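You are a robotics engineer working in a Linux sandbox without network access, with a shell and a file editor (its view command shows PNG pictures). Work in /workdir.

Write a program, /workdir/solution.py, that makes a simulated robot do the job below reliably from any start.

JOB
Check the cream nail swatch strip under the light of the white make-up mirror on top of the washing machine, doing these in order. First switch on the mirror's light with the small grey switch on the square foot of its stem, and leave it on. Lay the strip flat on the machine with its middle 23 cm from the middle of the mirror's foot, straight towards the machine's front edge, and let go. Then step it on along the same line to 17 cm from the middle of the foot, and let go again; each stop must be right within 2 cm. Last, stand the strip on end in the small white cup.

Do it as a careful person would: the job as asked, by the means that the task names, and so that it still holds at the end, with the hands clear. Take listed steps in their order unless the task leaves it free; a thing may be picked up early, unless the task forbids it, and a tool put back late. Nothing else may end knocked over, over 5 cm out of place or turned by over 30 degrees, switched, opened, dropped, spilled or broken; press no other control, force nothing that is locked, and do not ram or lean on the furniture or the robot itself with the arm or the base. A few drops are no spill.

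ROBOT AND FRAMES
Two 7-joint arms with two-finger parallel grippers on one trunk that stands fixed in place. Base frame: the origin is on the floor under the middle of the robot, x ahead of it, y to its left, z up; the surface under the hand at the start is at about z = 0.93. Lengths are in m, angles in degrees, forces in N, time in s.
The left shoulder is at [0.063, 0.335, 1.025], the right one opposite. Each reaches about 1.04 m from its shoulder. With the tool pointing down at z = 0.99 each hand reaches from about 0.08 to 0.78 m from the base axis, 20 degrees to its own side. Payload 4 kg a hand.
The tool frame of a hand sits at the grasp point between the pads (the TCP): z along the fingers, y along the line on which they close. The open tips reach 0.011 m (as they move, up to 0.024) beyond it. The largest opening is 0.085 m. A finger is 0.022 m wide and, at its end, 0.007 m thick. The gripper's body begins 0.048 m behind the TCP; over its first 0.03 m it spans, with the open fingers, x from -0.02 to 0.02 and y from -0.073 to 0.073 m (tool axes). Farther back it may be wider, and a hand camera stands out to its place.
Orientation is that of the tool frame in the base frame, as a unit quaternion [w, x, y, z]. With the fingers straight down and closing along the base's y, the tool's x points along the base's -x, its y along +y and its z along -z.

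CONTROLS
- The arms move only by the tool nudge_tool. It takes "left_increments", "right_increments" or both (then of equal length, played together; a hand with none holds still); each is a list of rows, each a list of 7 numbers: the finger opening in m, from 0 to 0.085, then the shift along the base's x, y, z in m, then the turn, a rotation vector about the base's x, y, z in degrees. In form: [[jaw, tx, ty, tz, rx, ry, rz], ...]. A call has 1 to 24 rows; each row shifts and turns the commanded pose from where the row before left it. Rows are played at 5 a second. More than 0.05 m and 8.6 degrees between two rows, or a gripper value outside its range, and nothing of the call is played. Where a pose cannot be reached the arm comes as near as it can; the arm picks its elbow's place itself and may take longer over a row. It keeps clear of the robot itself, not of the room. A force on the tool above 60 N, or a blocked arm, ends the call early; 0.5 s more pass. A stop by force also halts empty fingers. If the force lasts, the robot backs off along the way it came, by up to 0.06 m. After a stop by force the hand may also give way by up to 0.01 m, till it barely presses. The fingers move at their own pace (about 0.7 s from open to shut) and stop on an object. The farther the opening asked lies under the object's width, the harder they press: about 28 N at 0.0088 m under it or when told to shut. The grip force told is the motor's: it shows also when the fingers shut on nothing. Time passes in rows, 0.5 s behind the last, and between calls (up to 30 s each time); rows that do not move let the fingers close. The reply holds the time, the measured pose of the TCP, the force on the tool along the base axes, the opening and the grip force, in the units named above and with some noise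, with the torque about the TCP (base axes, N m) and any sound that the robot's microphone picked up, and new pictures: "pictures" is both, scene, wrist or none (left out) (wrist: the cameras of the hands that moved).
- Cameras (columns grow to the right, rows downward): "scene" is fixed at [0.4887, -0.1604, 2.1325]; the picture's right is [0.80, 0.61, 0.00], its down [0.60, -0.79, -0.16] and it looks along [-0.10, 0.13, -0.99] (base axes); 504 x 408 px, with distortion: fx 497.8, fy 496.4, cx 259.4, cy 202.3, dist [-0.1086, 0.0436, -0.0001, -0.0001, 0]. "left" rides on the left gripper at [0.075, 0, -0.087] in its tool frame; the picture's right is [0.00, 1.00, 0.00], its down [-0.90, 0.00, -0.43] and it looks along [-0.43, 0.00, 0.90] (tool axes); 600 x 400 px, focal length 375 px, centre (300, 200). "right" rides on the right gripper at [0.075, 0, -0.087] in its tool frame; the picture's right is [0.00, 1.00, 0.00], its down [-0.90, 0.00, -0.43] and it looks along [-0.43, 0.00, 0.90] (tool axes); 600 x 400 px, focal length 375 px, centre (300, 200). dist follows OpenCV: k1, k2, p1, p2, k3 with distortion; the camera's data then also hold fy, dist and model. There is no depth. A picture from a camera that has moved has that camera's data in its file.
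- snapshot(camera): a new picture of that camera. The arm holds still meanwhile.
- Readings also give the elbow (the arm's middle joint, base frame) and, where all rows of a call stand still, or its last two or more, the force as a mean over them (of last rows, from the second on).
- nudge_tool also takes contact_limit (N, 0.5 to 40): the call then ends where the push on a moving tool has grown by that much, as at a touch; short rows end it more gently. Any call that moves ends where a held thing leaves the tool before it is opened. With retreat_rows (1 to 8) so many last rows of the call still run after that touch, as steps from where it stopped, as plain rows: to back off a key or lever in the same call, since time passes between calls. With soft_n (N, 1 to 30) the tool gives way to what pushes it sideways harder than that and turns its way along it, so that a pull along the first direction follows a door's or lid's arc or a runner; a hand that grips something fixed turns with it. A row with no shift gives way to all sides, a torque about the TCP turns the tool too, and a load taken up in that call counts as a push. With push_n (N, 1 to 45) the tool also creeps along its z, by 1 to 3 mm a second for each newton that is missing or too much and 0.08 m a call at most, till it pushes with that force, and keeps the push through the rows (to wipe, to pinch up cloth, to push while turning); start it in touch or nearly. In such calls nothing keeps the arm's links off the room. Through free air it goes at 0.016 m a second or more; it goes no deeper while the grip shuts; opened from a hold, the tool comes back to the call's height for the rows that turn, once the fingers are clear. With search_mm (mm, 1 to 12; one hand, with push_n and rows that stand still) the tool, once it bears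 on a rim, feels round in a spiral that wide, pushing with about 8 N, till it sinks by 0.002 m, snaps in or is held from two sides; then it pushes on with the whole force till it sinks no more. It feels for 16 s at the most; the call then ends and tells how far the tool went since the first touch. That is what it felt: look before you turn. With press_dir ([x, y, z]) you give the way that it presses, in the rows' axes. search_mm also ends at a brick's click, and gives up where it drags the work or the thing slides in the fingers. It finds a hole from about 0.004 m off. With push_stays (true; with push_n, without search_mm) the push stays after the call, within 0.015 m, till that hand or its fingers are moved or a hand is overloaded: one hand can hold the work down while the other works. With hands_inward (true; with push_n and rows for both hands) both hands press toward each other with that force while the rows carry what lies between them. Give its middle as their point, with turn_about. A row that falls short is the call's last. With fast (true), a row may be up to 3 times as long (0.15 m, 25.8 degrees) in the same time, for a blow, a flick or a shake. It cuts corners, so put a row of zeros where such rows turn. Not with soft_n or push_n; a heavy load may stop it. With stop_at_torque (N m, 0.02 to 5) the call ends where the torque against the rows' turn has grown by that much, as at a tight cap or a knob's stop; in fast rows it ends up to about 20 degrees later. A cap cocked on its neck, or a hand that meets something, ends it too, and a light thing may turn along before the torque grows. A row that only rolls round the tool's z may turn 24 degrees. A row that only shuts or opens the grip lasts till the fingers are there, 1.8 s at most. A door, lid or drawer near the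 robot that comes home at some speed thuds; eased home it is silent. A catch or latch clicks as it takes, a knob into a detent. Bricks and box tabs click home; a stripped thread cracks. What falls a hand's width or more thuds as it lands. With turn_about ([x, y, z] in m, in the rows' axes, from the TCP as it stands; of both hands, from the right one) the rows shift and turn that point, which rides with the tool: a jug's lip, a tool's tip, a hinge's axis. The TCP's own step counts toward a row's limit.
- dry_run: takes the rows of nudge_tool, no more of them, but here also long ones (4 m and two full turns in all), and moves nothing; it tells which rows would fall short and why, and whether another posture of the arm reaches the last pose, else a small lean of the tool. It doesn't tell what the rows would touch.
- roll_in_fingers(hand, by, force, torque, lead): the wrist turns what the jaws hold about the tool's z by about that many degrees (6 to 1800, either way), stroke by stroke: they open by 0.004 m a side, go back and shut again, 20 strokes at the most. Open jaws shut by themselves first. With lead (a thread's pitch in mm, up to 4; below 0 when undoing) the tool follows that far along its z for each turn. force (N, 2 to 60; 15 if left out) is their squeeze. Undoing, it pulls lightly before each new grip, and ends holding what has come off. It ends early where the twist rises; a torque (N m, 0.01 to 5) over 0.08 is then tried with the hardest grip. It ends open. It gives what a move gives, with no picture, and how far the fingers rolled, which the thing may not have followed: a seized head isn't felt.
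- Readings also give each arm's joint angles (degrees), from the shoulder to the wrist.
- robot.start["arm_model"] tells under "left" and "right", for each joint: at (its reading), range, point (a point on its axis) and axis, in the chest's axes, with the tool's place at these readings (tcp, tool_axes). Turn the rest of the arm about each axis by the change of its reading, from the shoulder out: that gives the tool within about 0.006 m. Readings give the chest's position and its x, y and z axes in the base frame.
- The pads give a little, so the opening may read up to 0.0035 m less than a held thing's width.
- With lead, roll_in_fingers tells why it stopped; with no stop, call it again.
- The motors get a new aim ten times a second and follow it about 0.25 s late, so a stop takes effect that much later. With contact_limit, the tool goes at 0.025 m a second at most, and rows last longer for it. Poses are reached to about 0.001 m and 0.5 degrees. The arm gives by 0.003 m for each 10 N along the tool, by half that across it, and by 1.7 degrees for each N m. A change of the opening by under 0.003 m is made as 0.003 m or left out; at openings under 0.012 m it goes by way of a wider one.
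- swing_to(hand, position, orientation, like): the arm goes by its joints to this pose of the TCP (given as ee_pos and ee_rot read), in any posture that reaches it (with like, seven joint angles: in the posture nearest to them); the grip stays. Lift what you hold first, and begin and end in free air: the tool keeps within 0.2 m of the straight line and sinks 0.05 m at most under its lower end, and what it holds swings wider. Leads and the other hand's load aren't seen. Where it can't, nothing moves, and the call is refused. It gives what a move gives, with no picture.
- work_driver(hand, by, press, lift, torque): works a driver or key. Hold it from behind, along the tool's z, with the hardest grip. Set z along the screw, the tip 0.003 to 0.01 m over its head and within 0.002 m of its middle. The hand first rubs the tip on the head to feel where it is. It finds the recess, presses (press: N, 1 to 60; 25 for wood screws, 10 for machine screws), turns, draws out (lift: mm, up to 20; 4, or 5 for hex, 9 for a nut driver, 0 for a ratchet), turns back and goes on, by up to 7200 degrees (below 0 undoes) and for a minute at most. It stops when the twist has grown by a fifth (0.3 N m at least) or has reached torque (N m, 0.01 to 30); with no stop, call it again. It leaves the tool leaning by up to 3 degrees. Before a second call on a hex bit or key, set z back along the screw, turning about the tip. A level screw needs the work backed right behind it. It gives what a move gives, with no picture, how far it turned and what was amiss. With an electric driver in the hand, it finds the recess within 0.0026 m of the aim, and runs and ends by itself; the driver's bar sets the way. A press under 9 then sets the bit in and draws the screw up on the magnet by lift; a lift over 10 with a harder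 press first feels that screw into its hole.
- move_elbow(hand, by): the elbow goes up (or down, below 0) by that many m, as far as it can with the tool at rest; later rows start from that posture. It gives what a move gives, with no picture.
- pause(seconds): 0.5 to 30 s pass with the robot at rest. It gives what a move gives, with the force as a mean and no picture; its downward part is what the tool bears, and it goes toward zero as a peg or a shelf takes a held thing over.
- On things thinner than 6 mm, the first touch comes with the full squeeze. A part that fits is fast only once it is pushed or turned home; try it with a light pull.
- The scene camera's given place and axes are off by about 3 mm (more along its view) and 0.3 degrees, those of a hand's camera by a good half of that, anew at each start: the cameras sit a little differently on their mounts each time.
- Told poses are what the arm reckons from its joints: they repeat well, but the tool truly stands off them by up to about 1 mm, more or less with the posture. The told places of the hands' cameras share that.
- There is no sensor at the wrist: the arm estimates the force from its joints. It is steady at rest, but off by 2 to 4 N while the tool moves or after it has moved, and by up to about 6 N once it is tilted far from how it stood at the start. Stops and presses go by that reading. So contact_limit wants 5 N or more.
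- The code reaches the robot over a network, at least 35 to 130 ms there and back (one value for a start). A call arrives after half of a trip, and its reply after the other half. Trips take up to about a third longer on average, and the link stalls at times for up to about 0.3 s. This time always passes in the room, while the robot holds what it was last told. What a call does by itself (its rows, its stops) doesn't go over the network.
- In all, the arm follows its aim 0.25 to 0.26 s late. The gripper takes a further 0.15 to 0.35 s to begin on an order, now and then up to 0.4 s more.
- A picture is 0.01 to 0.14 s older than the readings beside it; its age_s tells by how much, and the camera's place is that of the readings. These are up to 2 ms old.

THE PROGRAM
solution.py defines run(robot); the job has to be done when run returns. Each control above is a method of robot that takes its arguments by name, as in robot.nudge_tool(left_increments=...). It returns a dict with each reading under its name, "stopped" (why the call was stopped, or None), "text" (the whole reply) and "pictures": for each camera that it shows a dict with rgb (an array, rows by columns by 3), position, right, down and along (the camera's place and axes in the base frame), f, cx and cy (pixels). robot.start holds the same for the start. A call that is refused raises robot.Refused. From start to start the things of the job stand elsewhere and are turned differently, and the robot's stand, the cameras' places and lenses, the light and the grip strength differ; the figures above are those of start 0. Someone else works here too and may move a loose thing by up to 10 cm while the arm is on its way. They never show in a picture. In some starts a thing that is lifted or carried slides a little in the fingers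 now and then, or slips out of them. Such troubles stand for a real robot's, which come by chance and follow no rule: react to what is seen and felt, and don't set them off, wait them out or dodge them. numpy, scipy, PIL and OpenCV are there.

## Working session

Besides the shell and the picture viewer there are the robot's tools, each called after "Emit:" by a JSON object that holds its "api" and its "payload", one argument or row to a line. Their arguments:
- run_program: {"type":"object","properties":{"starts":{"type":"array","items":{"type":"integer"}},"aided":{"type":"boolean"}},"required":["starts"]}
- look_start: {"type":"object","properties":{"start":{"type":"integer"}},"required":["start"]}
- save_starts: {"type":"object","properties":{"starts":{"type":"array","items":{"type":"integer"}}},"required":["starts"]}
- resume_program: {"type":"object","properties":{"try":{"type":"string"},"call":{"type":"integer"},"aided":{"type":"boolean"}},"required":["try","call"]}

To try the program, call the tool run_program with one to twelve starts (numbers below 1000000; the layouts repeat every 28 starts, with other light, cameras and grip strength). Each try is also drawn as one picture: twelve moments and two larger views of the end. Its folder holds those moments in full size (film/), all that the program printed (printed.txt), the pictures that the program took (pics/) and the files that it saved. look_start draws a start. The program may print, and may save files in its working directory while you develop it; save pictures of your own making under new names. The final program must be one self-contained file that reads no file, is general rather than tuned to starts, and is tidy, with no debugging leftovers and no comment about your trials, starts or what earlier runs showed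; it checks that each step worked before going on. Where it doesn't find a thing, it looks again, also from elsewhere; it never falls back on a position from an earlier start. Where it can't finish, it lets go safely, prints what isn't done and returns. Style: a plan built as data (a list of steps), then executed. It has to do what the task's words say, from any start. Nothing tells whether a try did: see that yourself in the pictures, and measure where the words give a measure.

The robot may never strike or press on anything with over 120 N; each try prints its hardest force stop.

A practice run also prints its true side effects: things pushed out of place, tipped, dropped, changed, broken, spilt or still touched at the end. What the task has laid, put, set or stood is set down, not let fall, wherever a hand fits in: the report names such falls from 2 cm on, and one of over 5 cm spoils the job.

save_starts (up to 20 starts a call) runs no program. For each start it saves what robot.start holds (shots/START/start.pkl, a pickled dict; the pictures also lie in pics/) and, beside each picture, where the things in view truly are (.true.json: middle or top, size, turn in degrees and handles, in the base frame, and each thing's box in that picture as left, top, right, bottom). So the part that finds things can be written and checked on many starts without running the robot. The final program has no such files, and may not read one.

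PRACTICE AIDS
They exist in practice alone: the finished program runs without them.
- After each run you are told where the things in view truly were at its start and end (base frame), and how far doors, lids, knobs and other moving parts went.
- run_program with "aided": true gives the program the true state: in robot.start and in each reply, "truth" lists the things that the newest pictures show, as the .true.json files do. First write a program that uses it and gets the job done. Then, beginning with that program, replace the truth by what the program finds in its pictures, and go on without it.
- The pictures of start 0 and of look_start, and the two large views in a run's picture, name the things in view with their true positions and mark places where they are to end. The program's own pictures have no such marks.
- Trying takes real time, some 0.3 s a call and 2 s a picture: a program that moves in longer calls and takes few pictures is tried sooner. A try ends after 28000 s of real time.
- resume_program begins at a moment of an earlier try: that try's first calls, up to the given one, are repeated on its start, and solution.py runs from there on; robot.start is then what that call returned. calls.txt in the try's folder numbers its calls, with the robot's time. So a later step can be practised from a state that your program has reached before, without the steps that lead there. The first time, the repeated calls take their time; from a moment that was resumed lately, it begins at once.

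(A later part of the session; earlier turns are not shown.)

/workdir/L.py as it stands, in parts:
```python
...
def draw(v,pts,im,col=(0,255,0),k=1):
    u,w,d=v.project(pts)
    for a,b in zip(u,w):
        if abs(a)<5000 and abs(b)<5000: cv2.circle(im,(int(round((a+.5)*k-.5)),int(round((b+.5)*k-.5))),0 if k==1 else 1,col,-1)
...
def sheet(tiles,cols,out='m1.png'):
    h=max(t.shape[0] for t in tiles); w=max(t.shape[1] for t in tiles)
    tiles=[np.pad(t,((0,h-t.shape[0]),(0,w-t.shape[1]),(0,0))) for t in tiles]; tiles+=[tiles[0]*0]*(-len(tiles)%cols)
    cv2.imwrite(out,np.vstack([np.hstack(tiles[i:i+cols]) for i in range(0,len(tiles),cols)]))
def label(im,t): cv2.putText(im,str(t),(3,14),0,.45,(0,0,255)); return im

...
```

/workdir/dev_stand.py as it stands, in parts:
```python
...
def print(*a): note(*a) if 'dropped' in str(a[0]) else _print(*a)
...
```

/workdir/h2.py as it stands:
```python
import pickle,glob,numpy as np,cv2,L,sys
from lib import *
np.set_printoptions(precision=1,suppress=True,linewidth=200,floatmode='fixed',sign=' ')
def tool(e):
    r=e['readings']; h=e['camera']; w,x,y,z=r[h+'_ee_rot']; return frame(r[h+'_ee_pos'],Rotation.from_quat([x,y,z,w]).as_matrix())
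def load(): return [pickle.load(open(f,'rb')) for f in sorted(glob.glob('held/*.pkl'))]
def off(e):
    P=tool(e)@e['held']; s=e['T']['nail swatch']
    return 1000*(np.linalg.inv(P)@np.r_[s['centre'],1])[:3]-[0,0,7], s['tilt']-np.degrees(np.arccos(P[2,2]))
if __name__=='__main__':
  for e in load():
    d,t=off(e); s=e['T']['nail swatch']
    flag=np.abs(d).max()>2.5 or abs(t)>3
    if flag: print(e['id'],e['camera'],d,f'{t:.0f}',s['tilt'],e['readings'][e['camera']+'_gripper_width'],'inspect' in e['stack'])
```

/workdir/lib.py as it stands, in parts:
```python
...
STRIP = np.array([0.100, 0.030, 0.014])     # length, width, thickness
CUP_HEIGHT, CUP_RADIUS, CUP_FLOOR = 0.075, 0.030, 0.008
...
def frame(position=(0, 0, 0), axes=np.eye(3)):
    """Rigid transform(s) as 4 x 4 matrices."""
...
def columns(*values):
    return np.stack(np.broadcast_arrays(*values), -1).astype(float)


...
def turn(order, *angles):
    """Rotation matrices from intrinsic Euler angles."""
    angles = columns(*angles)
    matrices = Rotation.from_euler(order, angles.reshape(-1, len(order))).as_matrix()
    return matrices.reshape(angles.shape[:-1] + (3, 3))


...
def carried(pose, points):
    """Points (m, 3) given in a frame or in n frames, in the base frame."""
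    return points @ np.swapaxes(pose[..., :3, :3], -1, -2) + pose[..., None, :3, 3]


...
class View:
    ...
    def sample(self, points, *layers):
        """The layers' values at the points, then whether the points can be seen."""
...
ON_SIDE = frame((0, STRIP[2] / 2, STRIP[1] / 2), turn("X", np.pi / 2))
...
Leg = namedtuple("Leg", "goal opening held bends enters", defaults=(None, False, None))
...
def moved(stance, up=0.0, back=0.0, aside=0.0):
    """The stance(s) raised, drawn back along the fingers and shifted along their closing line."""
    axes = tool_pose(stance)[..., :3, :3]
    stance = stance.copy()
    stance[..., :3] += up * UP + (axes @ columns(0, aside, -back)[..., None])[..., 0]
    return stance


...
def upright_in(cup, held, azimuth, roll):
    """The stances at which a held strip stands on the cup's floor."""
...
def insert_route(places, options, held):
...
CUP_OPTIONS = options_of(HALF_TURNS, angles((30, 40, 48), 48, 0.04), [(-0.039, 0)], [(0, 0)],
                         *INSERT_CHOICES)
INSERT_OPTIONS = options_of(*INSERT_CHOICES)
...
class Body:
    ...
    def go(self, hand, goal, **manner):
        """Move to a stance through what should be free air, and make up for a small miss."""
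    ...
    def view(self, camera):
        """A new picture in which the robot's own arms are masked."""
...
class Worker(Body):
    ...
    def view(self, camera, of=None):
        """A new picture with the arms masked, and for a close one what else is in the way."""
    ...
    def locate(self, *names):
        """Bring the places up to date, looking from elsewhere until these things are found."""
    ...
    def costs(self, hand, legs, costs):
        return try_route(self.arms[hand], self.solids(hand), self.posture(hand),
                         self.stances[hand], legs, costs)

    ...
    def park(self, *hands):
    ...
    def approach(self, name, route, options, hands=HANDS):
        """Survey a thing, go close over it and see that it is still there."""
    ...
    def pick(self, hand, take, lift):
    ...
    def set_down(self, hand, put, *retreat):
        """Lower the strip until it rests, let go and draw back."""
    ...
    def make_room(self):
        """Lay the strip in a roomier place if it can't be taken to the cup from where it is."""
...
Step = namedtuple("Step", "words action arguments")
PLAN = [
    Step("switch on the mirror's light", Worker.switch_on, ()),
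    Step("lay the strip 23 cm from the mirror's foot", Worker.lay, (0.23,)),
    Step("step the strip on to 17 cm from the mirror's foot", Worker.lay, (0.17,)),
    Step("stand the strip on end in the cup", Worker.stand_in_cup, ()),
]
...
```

View /workdir/m1.png

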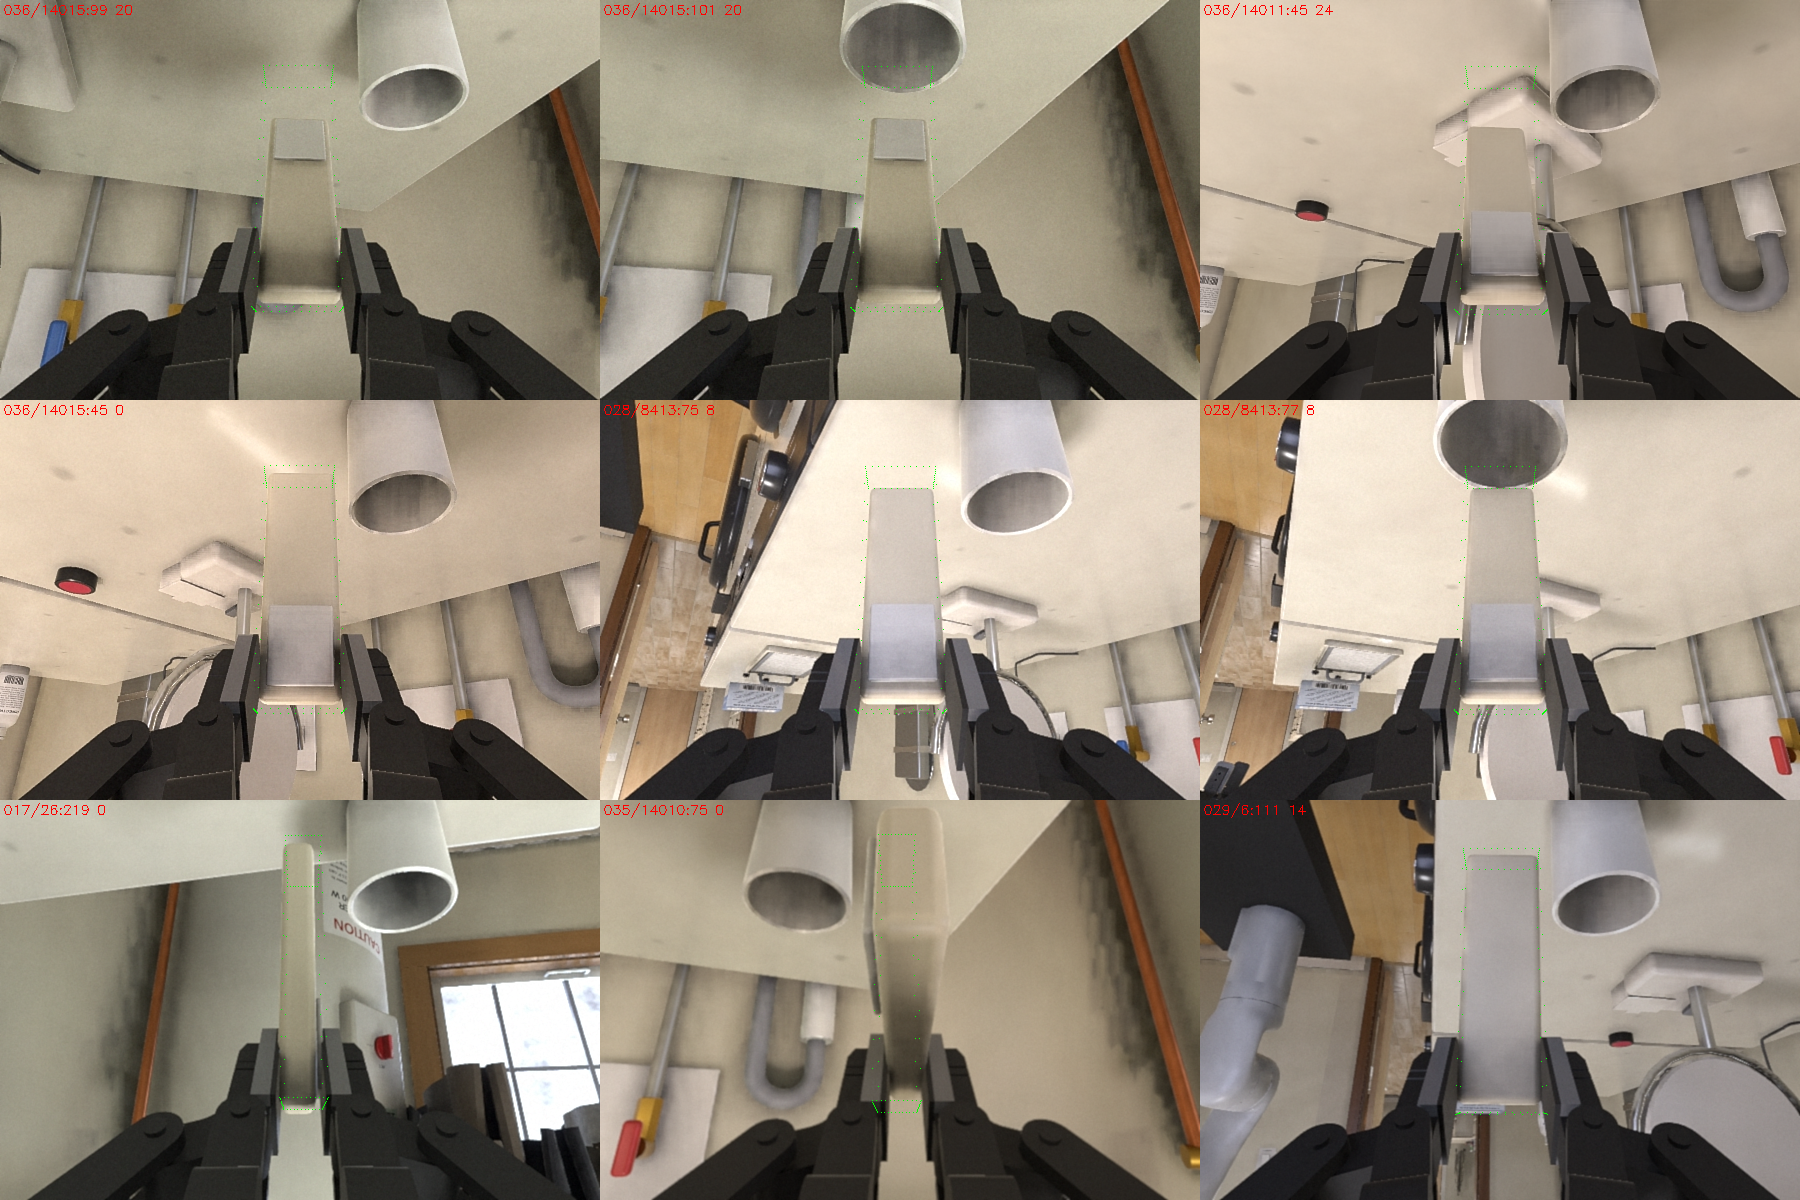

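```bash
cd /workdir; export OMP_NUM_THREADS=1; cat > h4.py <<'EOF'
from h2 import *
PIV=np.radians(np.arange(-14,34,1.))
def swung(held,p): return frame((0,0,.012),turn("Y",-p))@frame((0,0,-.012))@held
def parts(v,T,held,reach=.001,n=12):
    flat=abs(held[1,1])>.5
    if not flat: held=held@np.linalg.inv(ON_SIDE)
    half,h=(STRIP[1]/2,STRIP[2]) if flat else (STRIP[2]/2,STRIP[1])
    poses=T@swung(held,PIV); h-=.001
    def step(points,across):
        both=np.array([carried(poses,points+across),carried(poses,points-across)])
        l,y,r,_=v.sample(both,v.light,v.yellow,v.red)
        return np.stack([l[0]-l[1],y[0]-y[1],r[0]-r[1]],-1).mean(1)
    end=step(columns(.049,np.linspace(-.8,.8,15)*half,h),np.array([1.5*reach,0,0]))
    def sides(x0,x1): return np.array([[step(columns(np.linspace(x0,x1,n),s*(half+d),h-.001),np.array([0,reach,0])) for d in(-.001,0,.001)] for s in(-1,1)])
    return end,sides(.036,.046),sides(.051,.061)
def true_pivot(e):
    # the pivot that puts the far end where it truly is, sideways
    d,t=off(e); P=tool(e)@e['held']; s=e['T']['nail swatch']
    return t if abs(t-(-d[2])*57.3/39)<6 else -d[2]*57.3/45
if __name__=='__main__':
    R=[]
    for e in load():
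        v=L.view(e); R.append(dict(id=e['id'],first='inspect' in e['stack'],true=true_pivot(e),slide=off(e)[0][0],parts=parts(v,tool(e),e['held']),flat=abs(e['held'][1,1])>.5))
    pickle.dump(R,open('h4.pkl','wb'))
EOF
python h4.py; cat > h5.py <<'EOF'
import pickle,numpy as np
from h4 import PIV
R=pickle.load(open('h4.pkl','rb')); D=np.degrees(PIV)
def sat(s,k,tint): m=np.linalg.norm(s*[1,tint,tint],axis=-1); return m/(k+m)
def score(p,k=.06,tint=3,ws=1):
    end,a,b=p
    return sat(end,k,tint)+ws*(sat(a,k,tint).max(1).mean(0)-sat(b,k,tint).max(1).mean(0))
pairs=[(a,b) for a in R for b in R if a['first'] and not b['first'] and a['id'].split(':')[0]==b['id'].split(':')[0] and 0<int(b['id'].split(':')[1])-int(a['id'].split(':')[1])<=3]
if __name__=='__main__':
  for k in(.03,.06,.15):
    for tint in(1,3):
        for ws in(.5,1,2):
            e1=np.array([D[score(r['parts'],k,tint,ws).argmax()]-r['true'] for r in R if r['first']])
            e2=np.array([D[score(r['parts'],k,tint,ws).argmax()]-r['true'] for r in R if not r['first']])
            e3=np.array([D[(score(a['parts'],k,tint,ws)+score(b['parts'],k,tint,ws)).argmax()]-b['true'] for a,b in pairs])
            print(k,tint,ws,*[f"| n{len(e)} med {np.median(e):.1f} >4:{(abs(e)>4).sum()} >7:{(abs(e)>7).sum()}" for e in(e1,e2,e3)])
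EOF
python h5.py
```

```text
0.03 1 0.5 | n122 med 0.1 >4:11 >7:4 | n82 med 0.1 >4:7 >7:1 | n78 med 0.1 >4:5 >7:2
0.03 1 1 | n122 med 0.1 >4:10 >7:3 | n82 med 0.0 >4:8 >7:1 | n78 med 0.1 >4:5 >7:2
0.03 1 2 | n122 med 0.2 >4:9 >7:3 | n82 med 0.1 >4:15 >7:5 | n78 med 0.2 >4:6 >7:2
0.03 3 0.5 | n122 med 0.1 >4:15 >7:8 | n82 med -0.0 >4:6 >7:2 | n78 med 0.1 >4:6 >7:2
0.03 3 1 | n122 med 0.1 >4:12 >7:5 | n82 med 0.0 >4:7 >7:3 | n78 med 0.2 >4:6 >7:2
0.03 3 2 | n122 med 0.2 >4:11 >7:5 | n82 med 0.1 >4:11 >7:6 | n78 med 0.2 >4:5 >7:1
0.06 1 0.5 | n122 med 0.1 >4:10 >7:4 | n82 med 0.0 >4:8 >7:1 | n78 med 0.1 >4:6 >7:3
0.06 1 1 | n122 med 0.1 >4:11 >7:4 | n82 med 0.1 >4:8 >7:2 | n78 med 0.1 >4:5 >7:1
0.06 1 2 | n122 med 0.1 >4:11 >7:4 | n82 med 0.1 >4:12 >7:4 | n78 med 0.2 >4:5 >7:2
0.06 3 0.5 | n122 med 0.1 >4:14 >7:7 | n82 med 0.0 >4:7 >7:2 | n78 med 0.1 >4:6 >7:3
0.06 3 1 | n122 med 0.1 >4:14 >7:7 | n82 med 0.1 >4:7 >7:3 | n78 med 0.1 >4:6 >7:2
0.06 3 2 | n122 med 0.2 >4:13 >7:6 | n82 med 0.1 >4:11 >7:6 | n78 med 0.2 >4:6 >7:1
0.15 1 0.5 | n122 med 0.1 >4:11 >7:5 | n82 med 0.1 >4:10 >7:2 | n78 med 0.1 >4:6 >7:2
0.15 1 1 | n122 med 0.1 >4:10 >7:4 | n82 med 0.0 >4:8 >7:1 | n78 med 0.1 >4:6 >7:2
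0.15 1 2 | n122 med 0.1 >4:10 >7:4 | n82 med 0.2 >4:9 >7:3 | n78 med 0.1 >4:5 >7:2
0.15 3 0.5 | n122 med 0.1 >4:12 >7:7 | n82 med 0.1 >4:10 >7:3 | n78 med 0.1 >4:6 >7:3
0.15 3 1 | n122 med 0.1 >4:11 >7:6 | n82 med 0.1 >4:7 >7:2 | n78 med 0.1 >4:5 >7:1
0.15 3 2 | n122 med 0.1 >4:13 >7:5 | n82 med 0.2 >4:7 >7:3 | n78 med 0.2 >4:6 >7:1
```

```bash
cd /workdir; export OMP_NUM_THREADS=1; cat > h6.py <<'EOF'
from h5 import *
import sys
bad=[]
for r in R:
    s=score(r['parts'],.06,1,1); p=D[s.argmax()]
    near=np.abs(D-r['true'])<=3
    if abs(p-r['true'])>4 or abs(r['true'])>6:
        print(f"{r['id']:16s} {'first' if r['first'] else 'over ':5s} {'' if r['flat'] else 'side':4s} true {r['true']:5.1f} slide {r['slide']:4.1f} got {p:4.0f} score {s.max():.2f} at true {s[near].max() if near.any() else -1:.2f}")
        if abs(p-r['true'])>4: bad.append(r['id'])
open('bad.txt','w').write(' '.join(bad))
print(np.percentile([score(r['parts'],.06,1,1).max() for r in R],[0,5,25,50,75]))
EOF
python h6.py; cat > h7.py <<'EOF'
from h4 import *
import h5
E={e['id']:e for e in load()}; tiles=[]; RR={r['id']:r for r in h5.R}
for i in open('bad.txt').read().split():
    e=E[i]; v=L.view(e); im=L.bgr(v).copy(); s=h5.score(RR[i]['parts'],.06,1,1); held=e['held'] if RR[i]['flat'] else e['held']@np.linalg.inv(ON_SIDE)
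    h=.013 if RR[i]['flat'] else .029
    for p,c in((PIV[s.argmax()],(0,0,255)),(np.radians(RR[i]['true']),(0,255,0))):
        L.draw(v,carried(tool(e)@swung(held,p),columns(.049,np.r_[np.linspace(-.03,-.02,15),np.linspace(.02,.03,15)],h)),im,c)
    tiles.append(L.label(np.ascontiguousarray(im[:300,170:430]),i))
L.sheet(tiles,7)
EOF
python h7.py
```

```text
006/1:55         over       true  -0.1 slide -1.2 got    5 score 1.22 at true 0.89
006/4:67         over       true  -0.2 slide  0.8 got    4 score 1.24 at true 0.94
007/17:59        first      true  -0.7 slide -0.9 got    4 score 1.44 at true 0.86
007/17:61        first      true  -0.7 slide -0.6 got    4 score 1.09 at true 0.95
017/4:150        over       true   2.1 slide  3.7 got   -2 score 1.39 at true 1.03
022/2824:76      first      true  -0.3 slide  0.9 got  -13 score 1.22 at true 1.20
028/8413:75      first      true   8.0 slide  4.3 got    6 score 1.23 at true 1.23
028/8413:77      over       true   8.1 slide  4.6 got    5 score 0.94 at true 0.93
029/8:126        over       true   3.8 slide  0.1 got   -5 score 0.90 at true 0.88
031/11206:61     first      true  -0.3 slide -0.2 got    4 score 1.61 at true 1.45
033/14009:46     first      true   6.4 slide  2.1 got    6 score 1.23 at true 1.23
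033/14012:128    first      true  -0.0 slide -1.6 got    4 score 1.56 at true 0.90
033/14013:94     first      true   7.5 slide  0.5 got    3 score 1.41 at true 0.51
033/14013:96     over       true   6.2 slide  2.2 got    0 score 1.01 at true 0.32
034/14018:47     first      true   8.2 slide  0.5 got    6 score 1.00 at true 1.00
035/14010:75     first side true  -0.0 slide -25.6 got  -11 score 0.62 at true 0.20
035/14010:77     over  side true   0.1 slide -25.9 got  -11 score 0.94 at true 0.09
035/14013:78     first      true   0.4 slide -0.3 got   -4 score 1.11 at true 1.01
035/14017:124    first      true  -6.2 slide  2.0 got   -1 score 1.68 at true 0.99
035/14017:126    over       true  -6.2 slide  1.7 got   -1 score 1.26 at true 0.64
035/14024:118    first      true   0.0 slide  0.5 got   -8 score 1.07 at true 1.07
036/14011:45     first      true  24.3 slide -0.6 got    2 score 1.05 at true 0.72
036/14012:106    over       true   3.7 slide  0.8 got   -2 score 1.24 at true 0.27
036/14015:101    over       true  19.9 slide -1.9 got   18 score 1.22 at true 1.22
036/14015:99     first      true  19.8 slide -1.8 got   18 score 0.99 at true 0.99
[ 0.6  0.8  1.0  1.1  1.3]
```

View /workdir/m1.png

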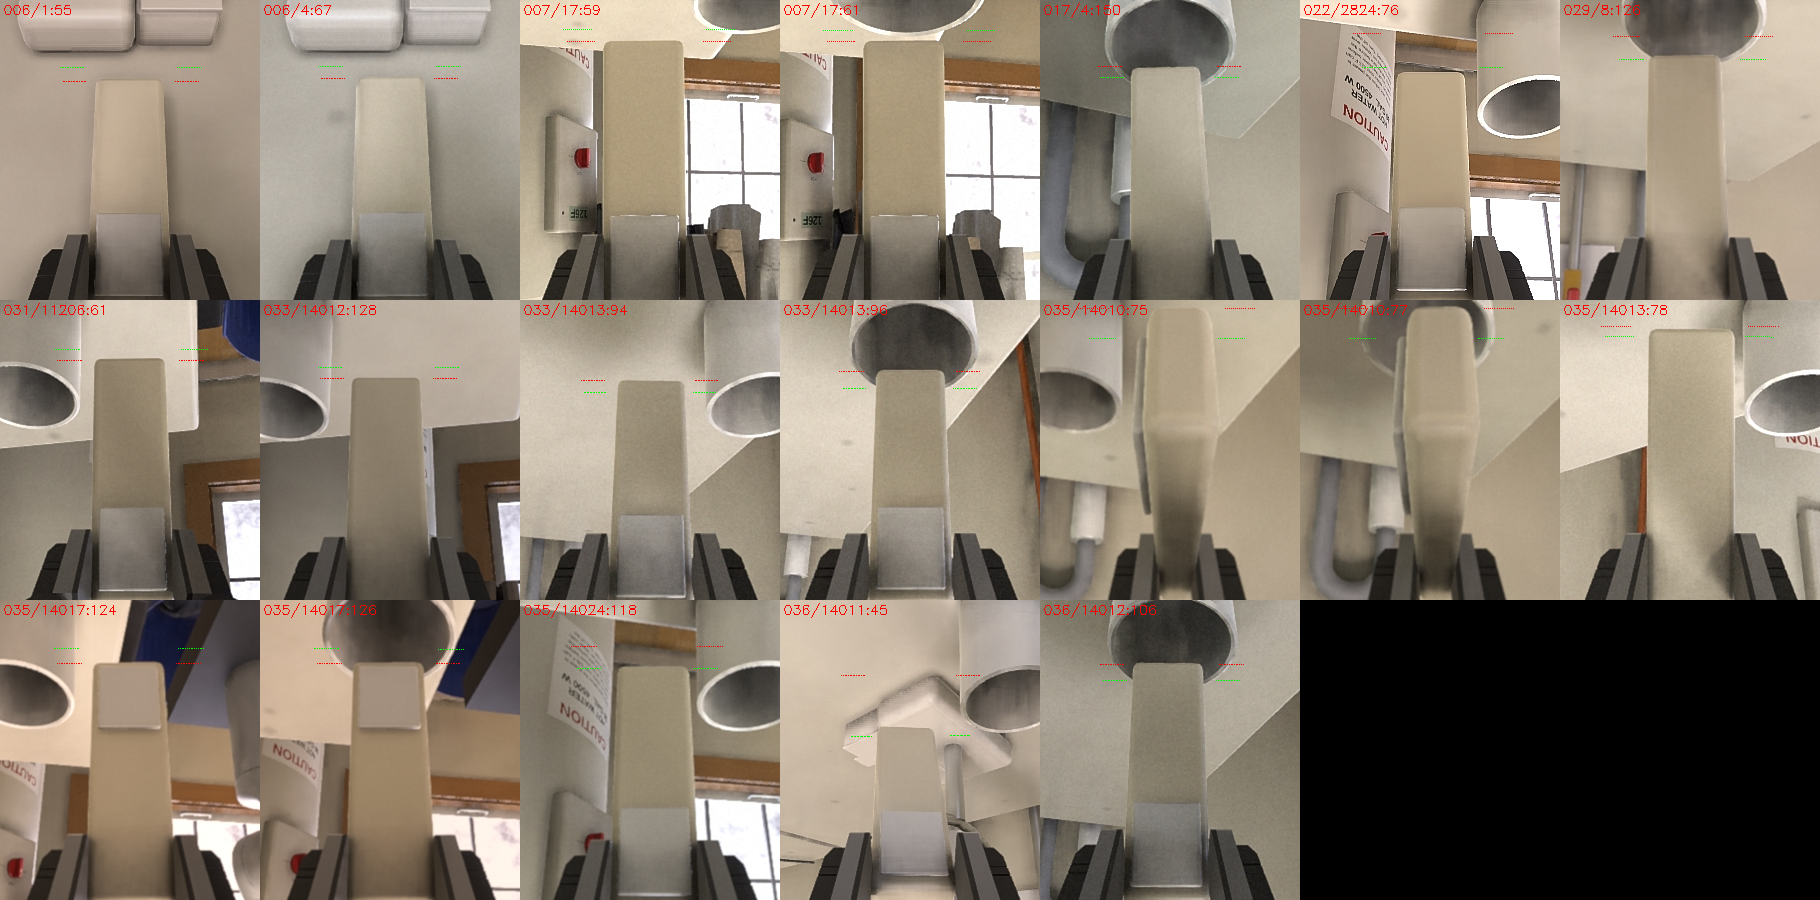

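```bash
cd /workdir; export OMP_NUM_THREADS=1; cat > dev_pivot.py <<'EOF'


# ---- development only: over-the-cup pictures with the strip really held at other angles than believed
def _swung(held, p): return frame((0,0,.012),turn("Y",-p))@frame((0,0,-.012))@held
def pivots(self):
    self.locate("cup", "strip", "mirror")
    self.make_room()
    hand, (_, _, take, lift, *_) = self.approach("strip", self.way_to_cup, CUP_OPTIONS)
    self.pick(hand, take, lift); real = self.held.copy()
    _, (w, over, *put_down) = self.approach("cup", lambda p, o: insert_route(p, o, self.held), INSERT_OPTIONS, [hand])
    s = self.stances[hand]
    for deg in (9, 13, 18, -10):
        self.held = _swung(real, -np.radians(deg))
        g = moved(upright_in(self.places['cup'], self.held[None], s[3:4], s[5:6]), CUP_HEIGHT + 0.008)
        if not np.isfinite(self.costs(hand, [Leg(g, STRIP[1], real[None])], np.zeros(1))[0]): continue
        self.go(hand, g[0]); self.view(hand)
    self.held = real; self.go(hand, s)
    self.set_down(hand, *put_down); self.park(hand)
PLAN[:] = [Step('pivots', pivots, ())]
ATTEMPTS = 3
EOF
cat lib.py dev.py dev_pivot.py > solution.py; python -c "import solution"
```

```text
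(no output)
```

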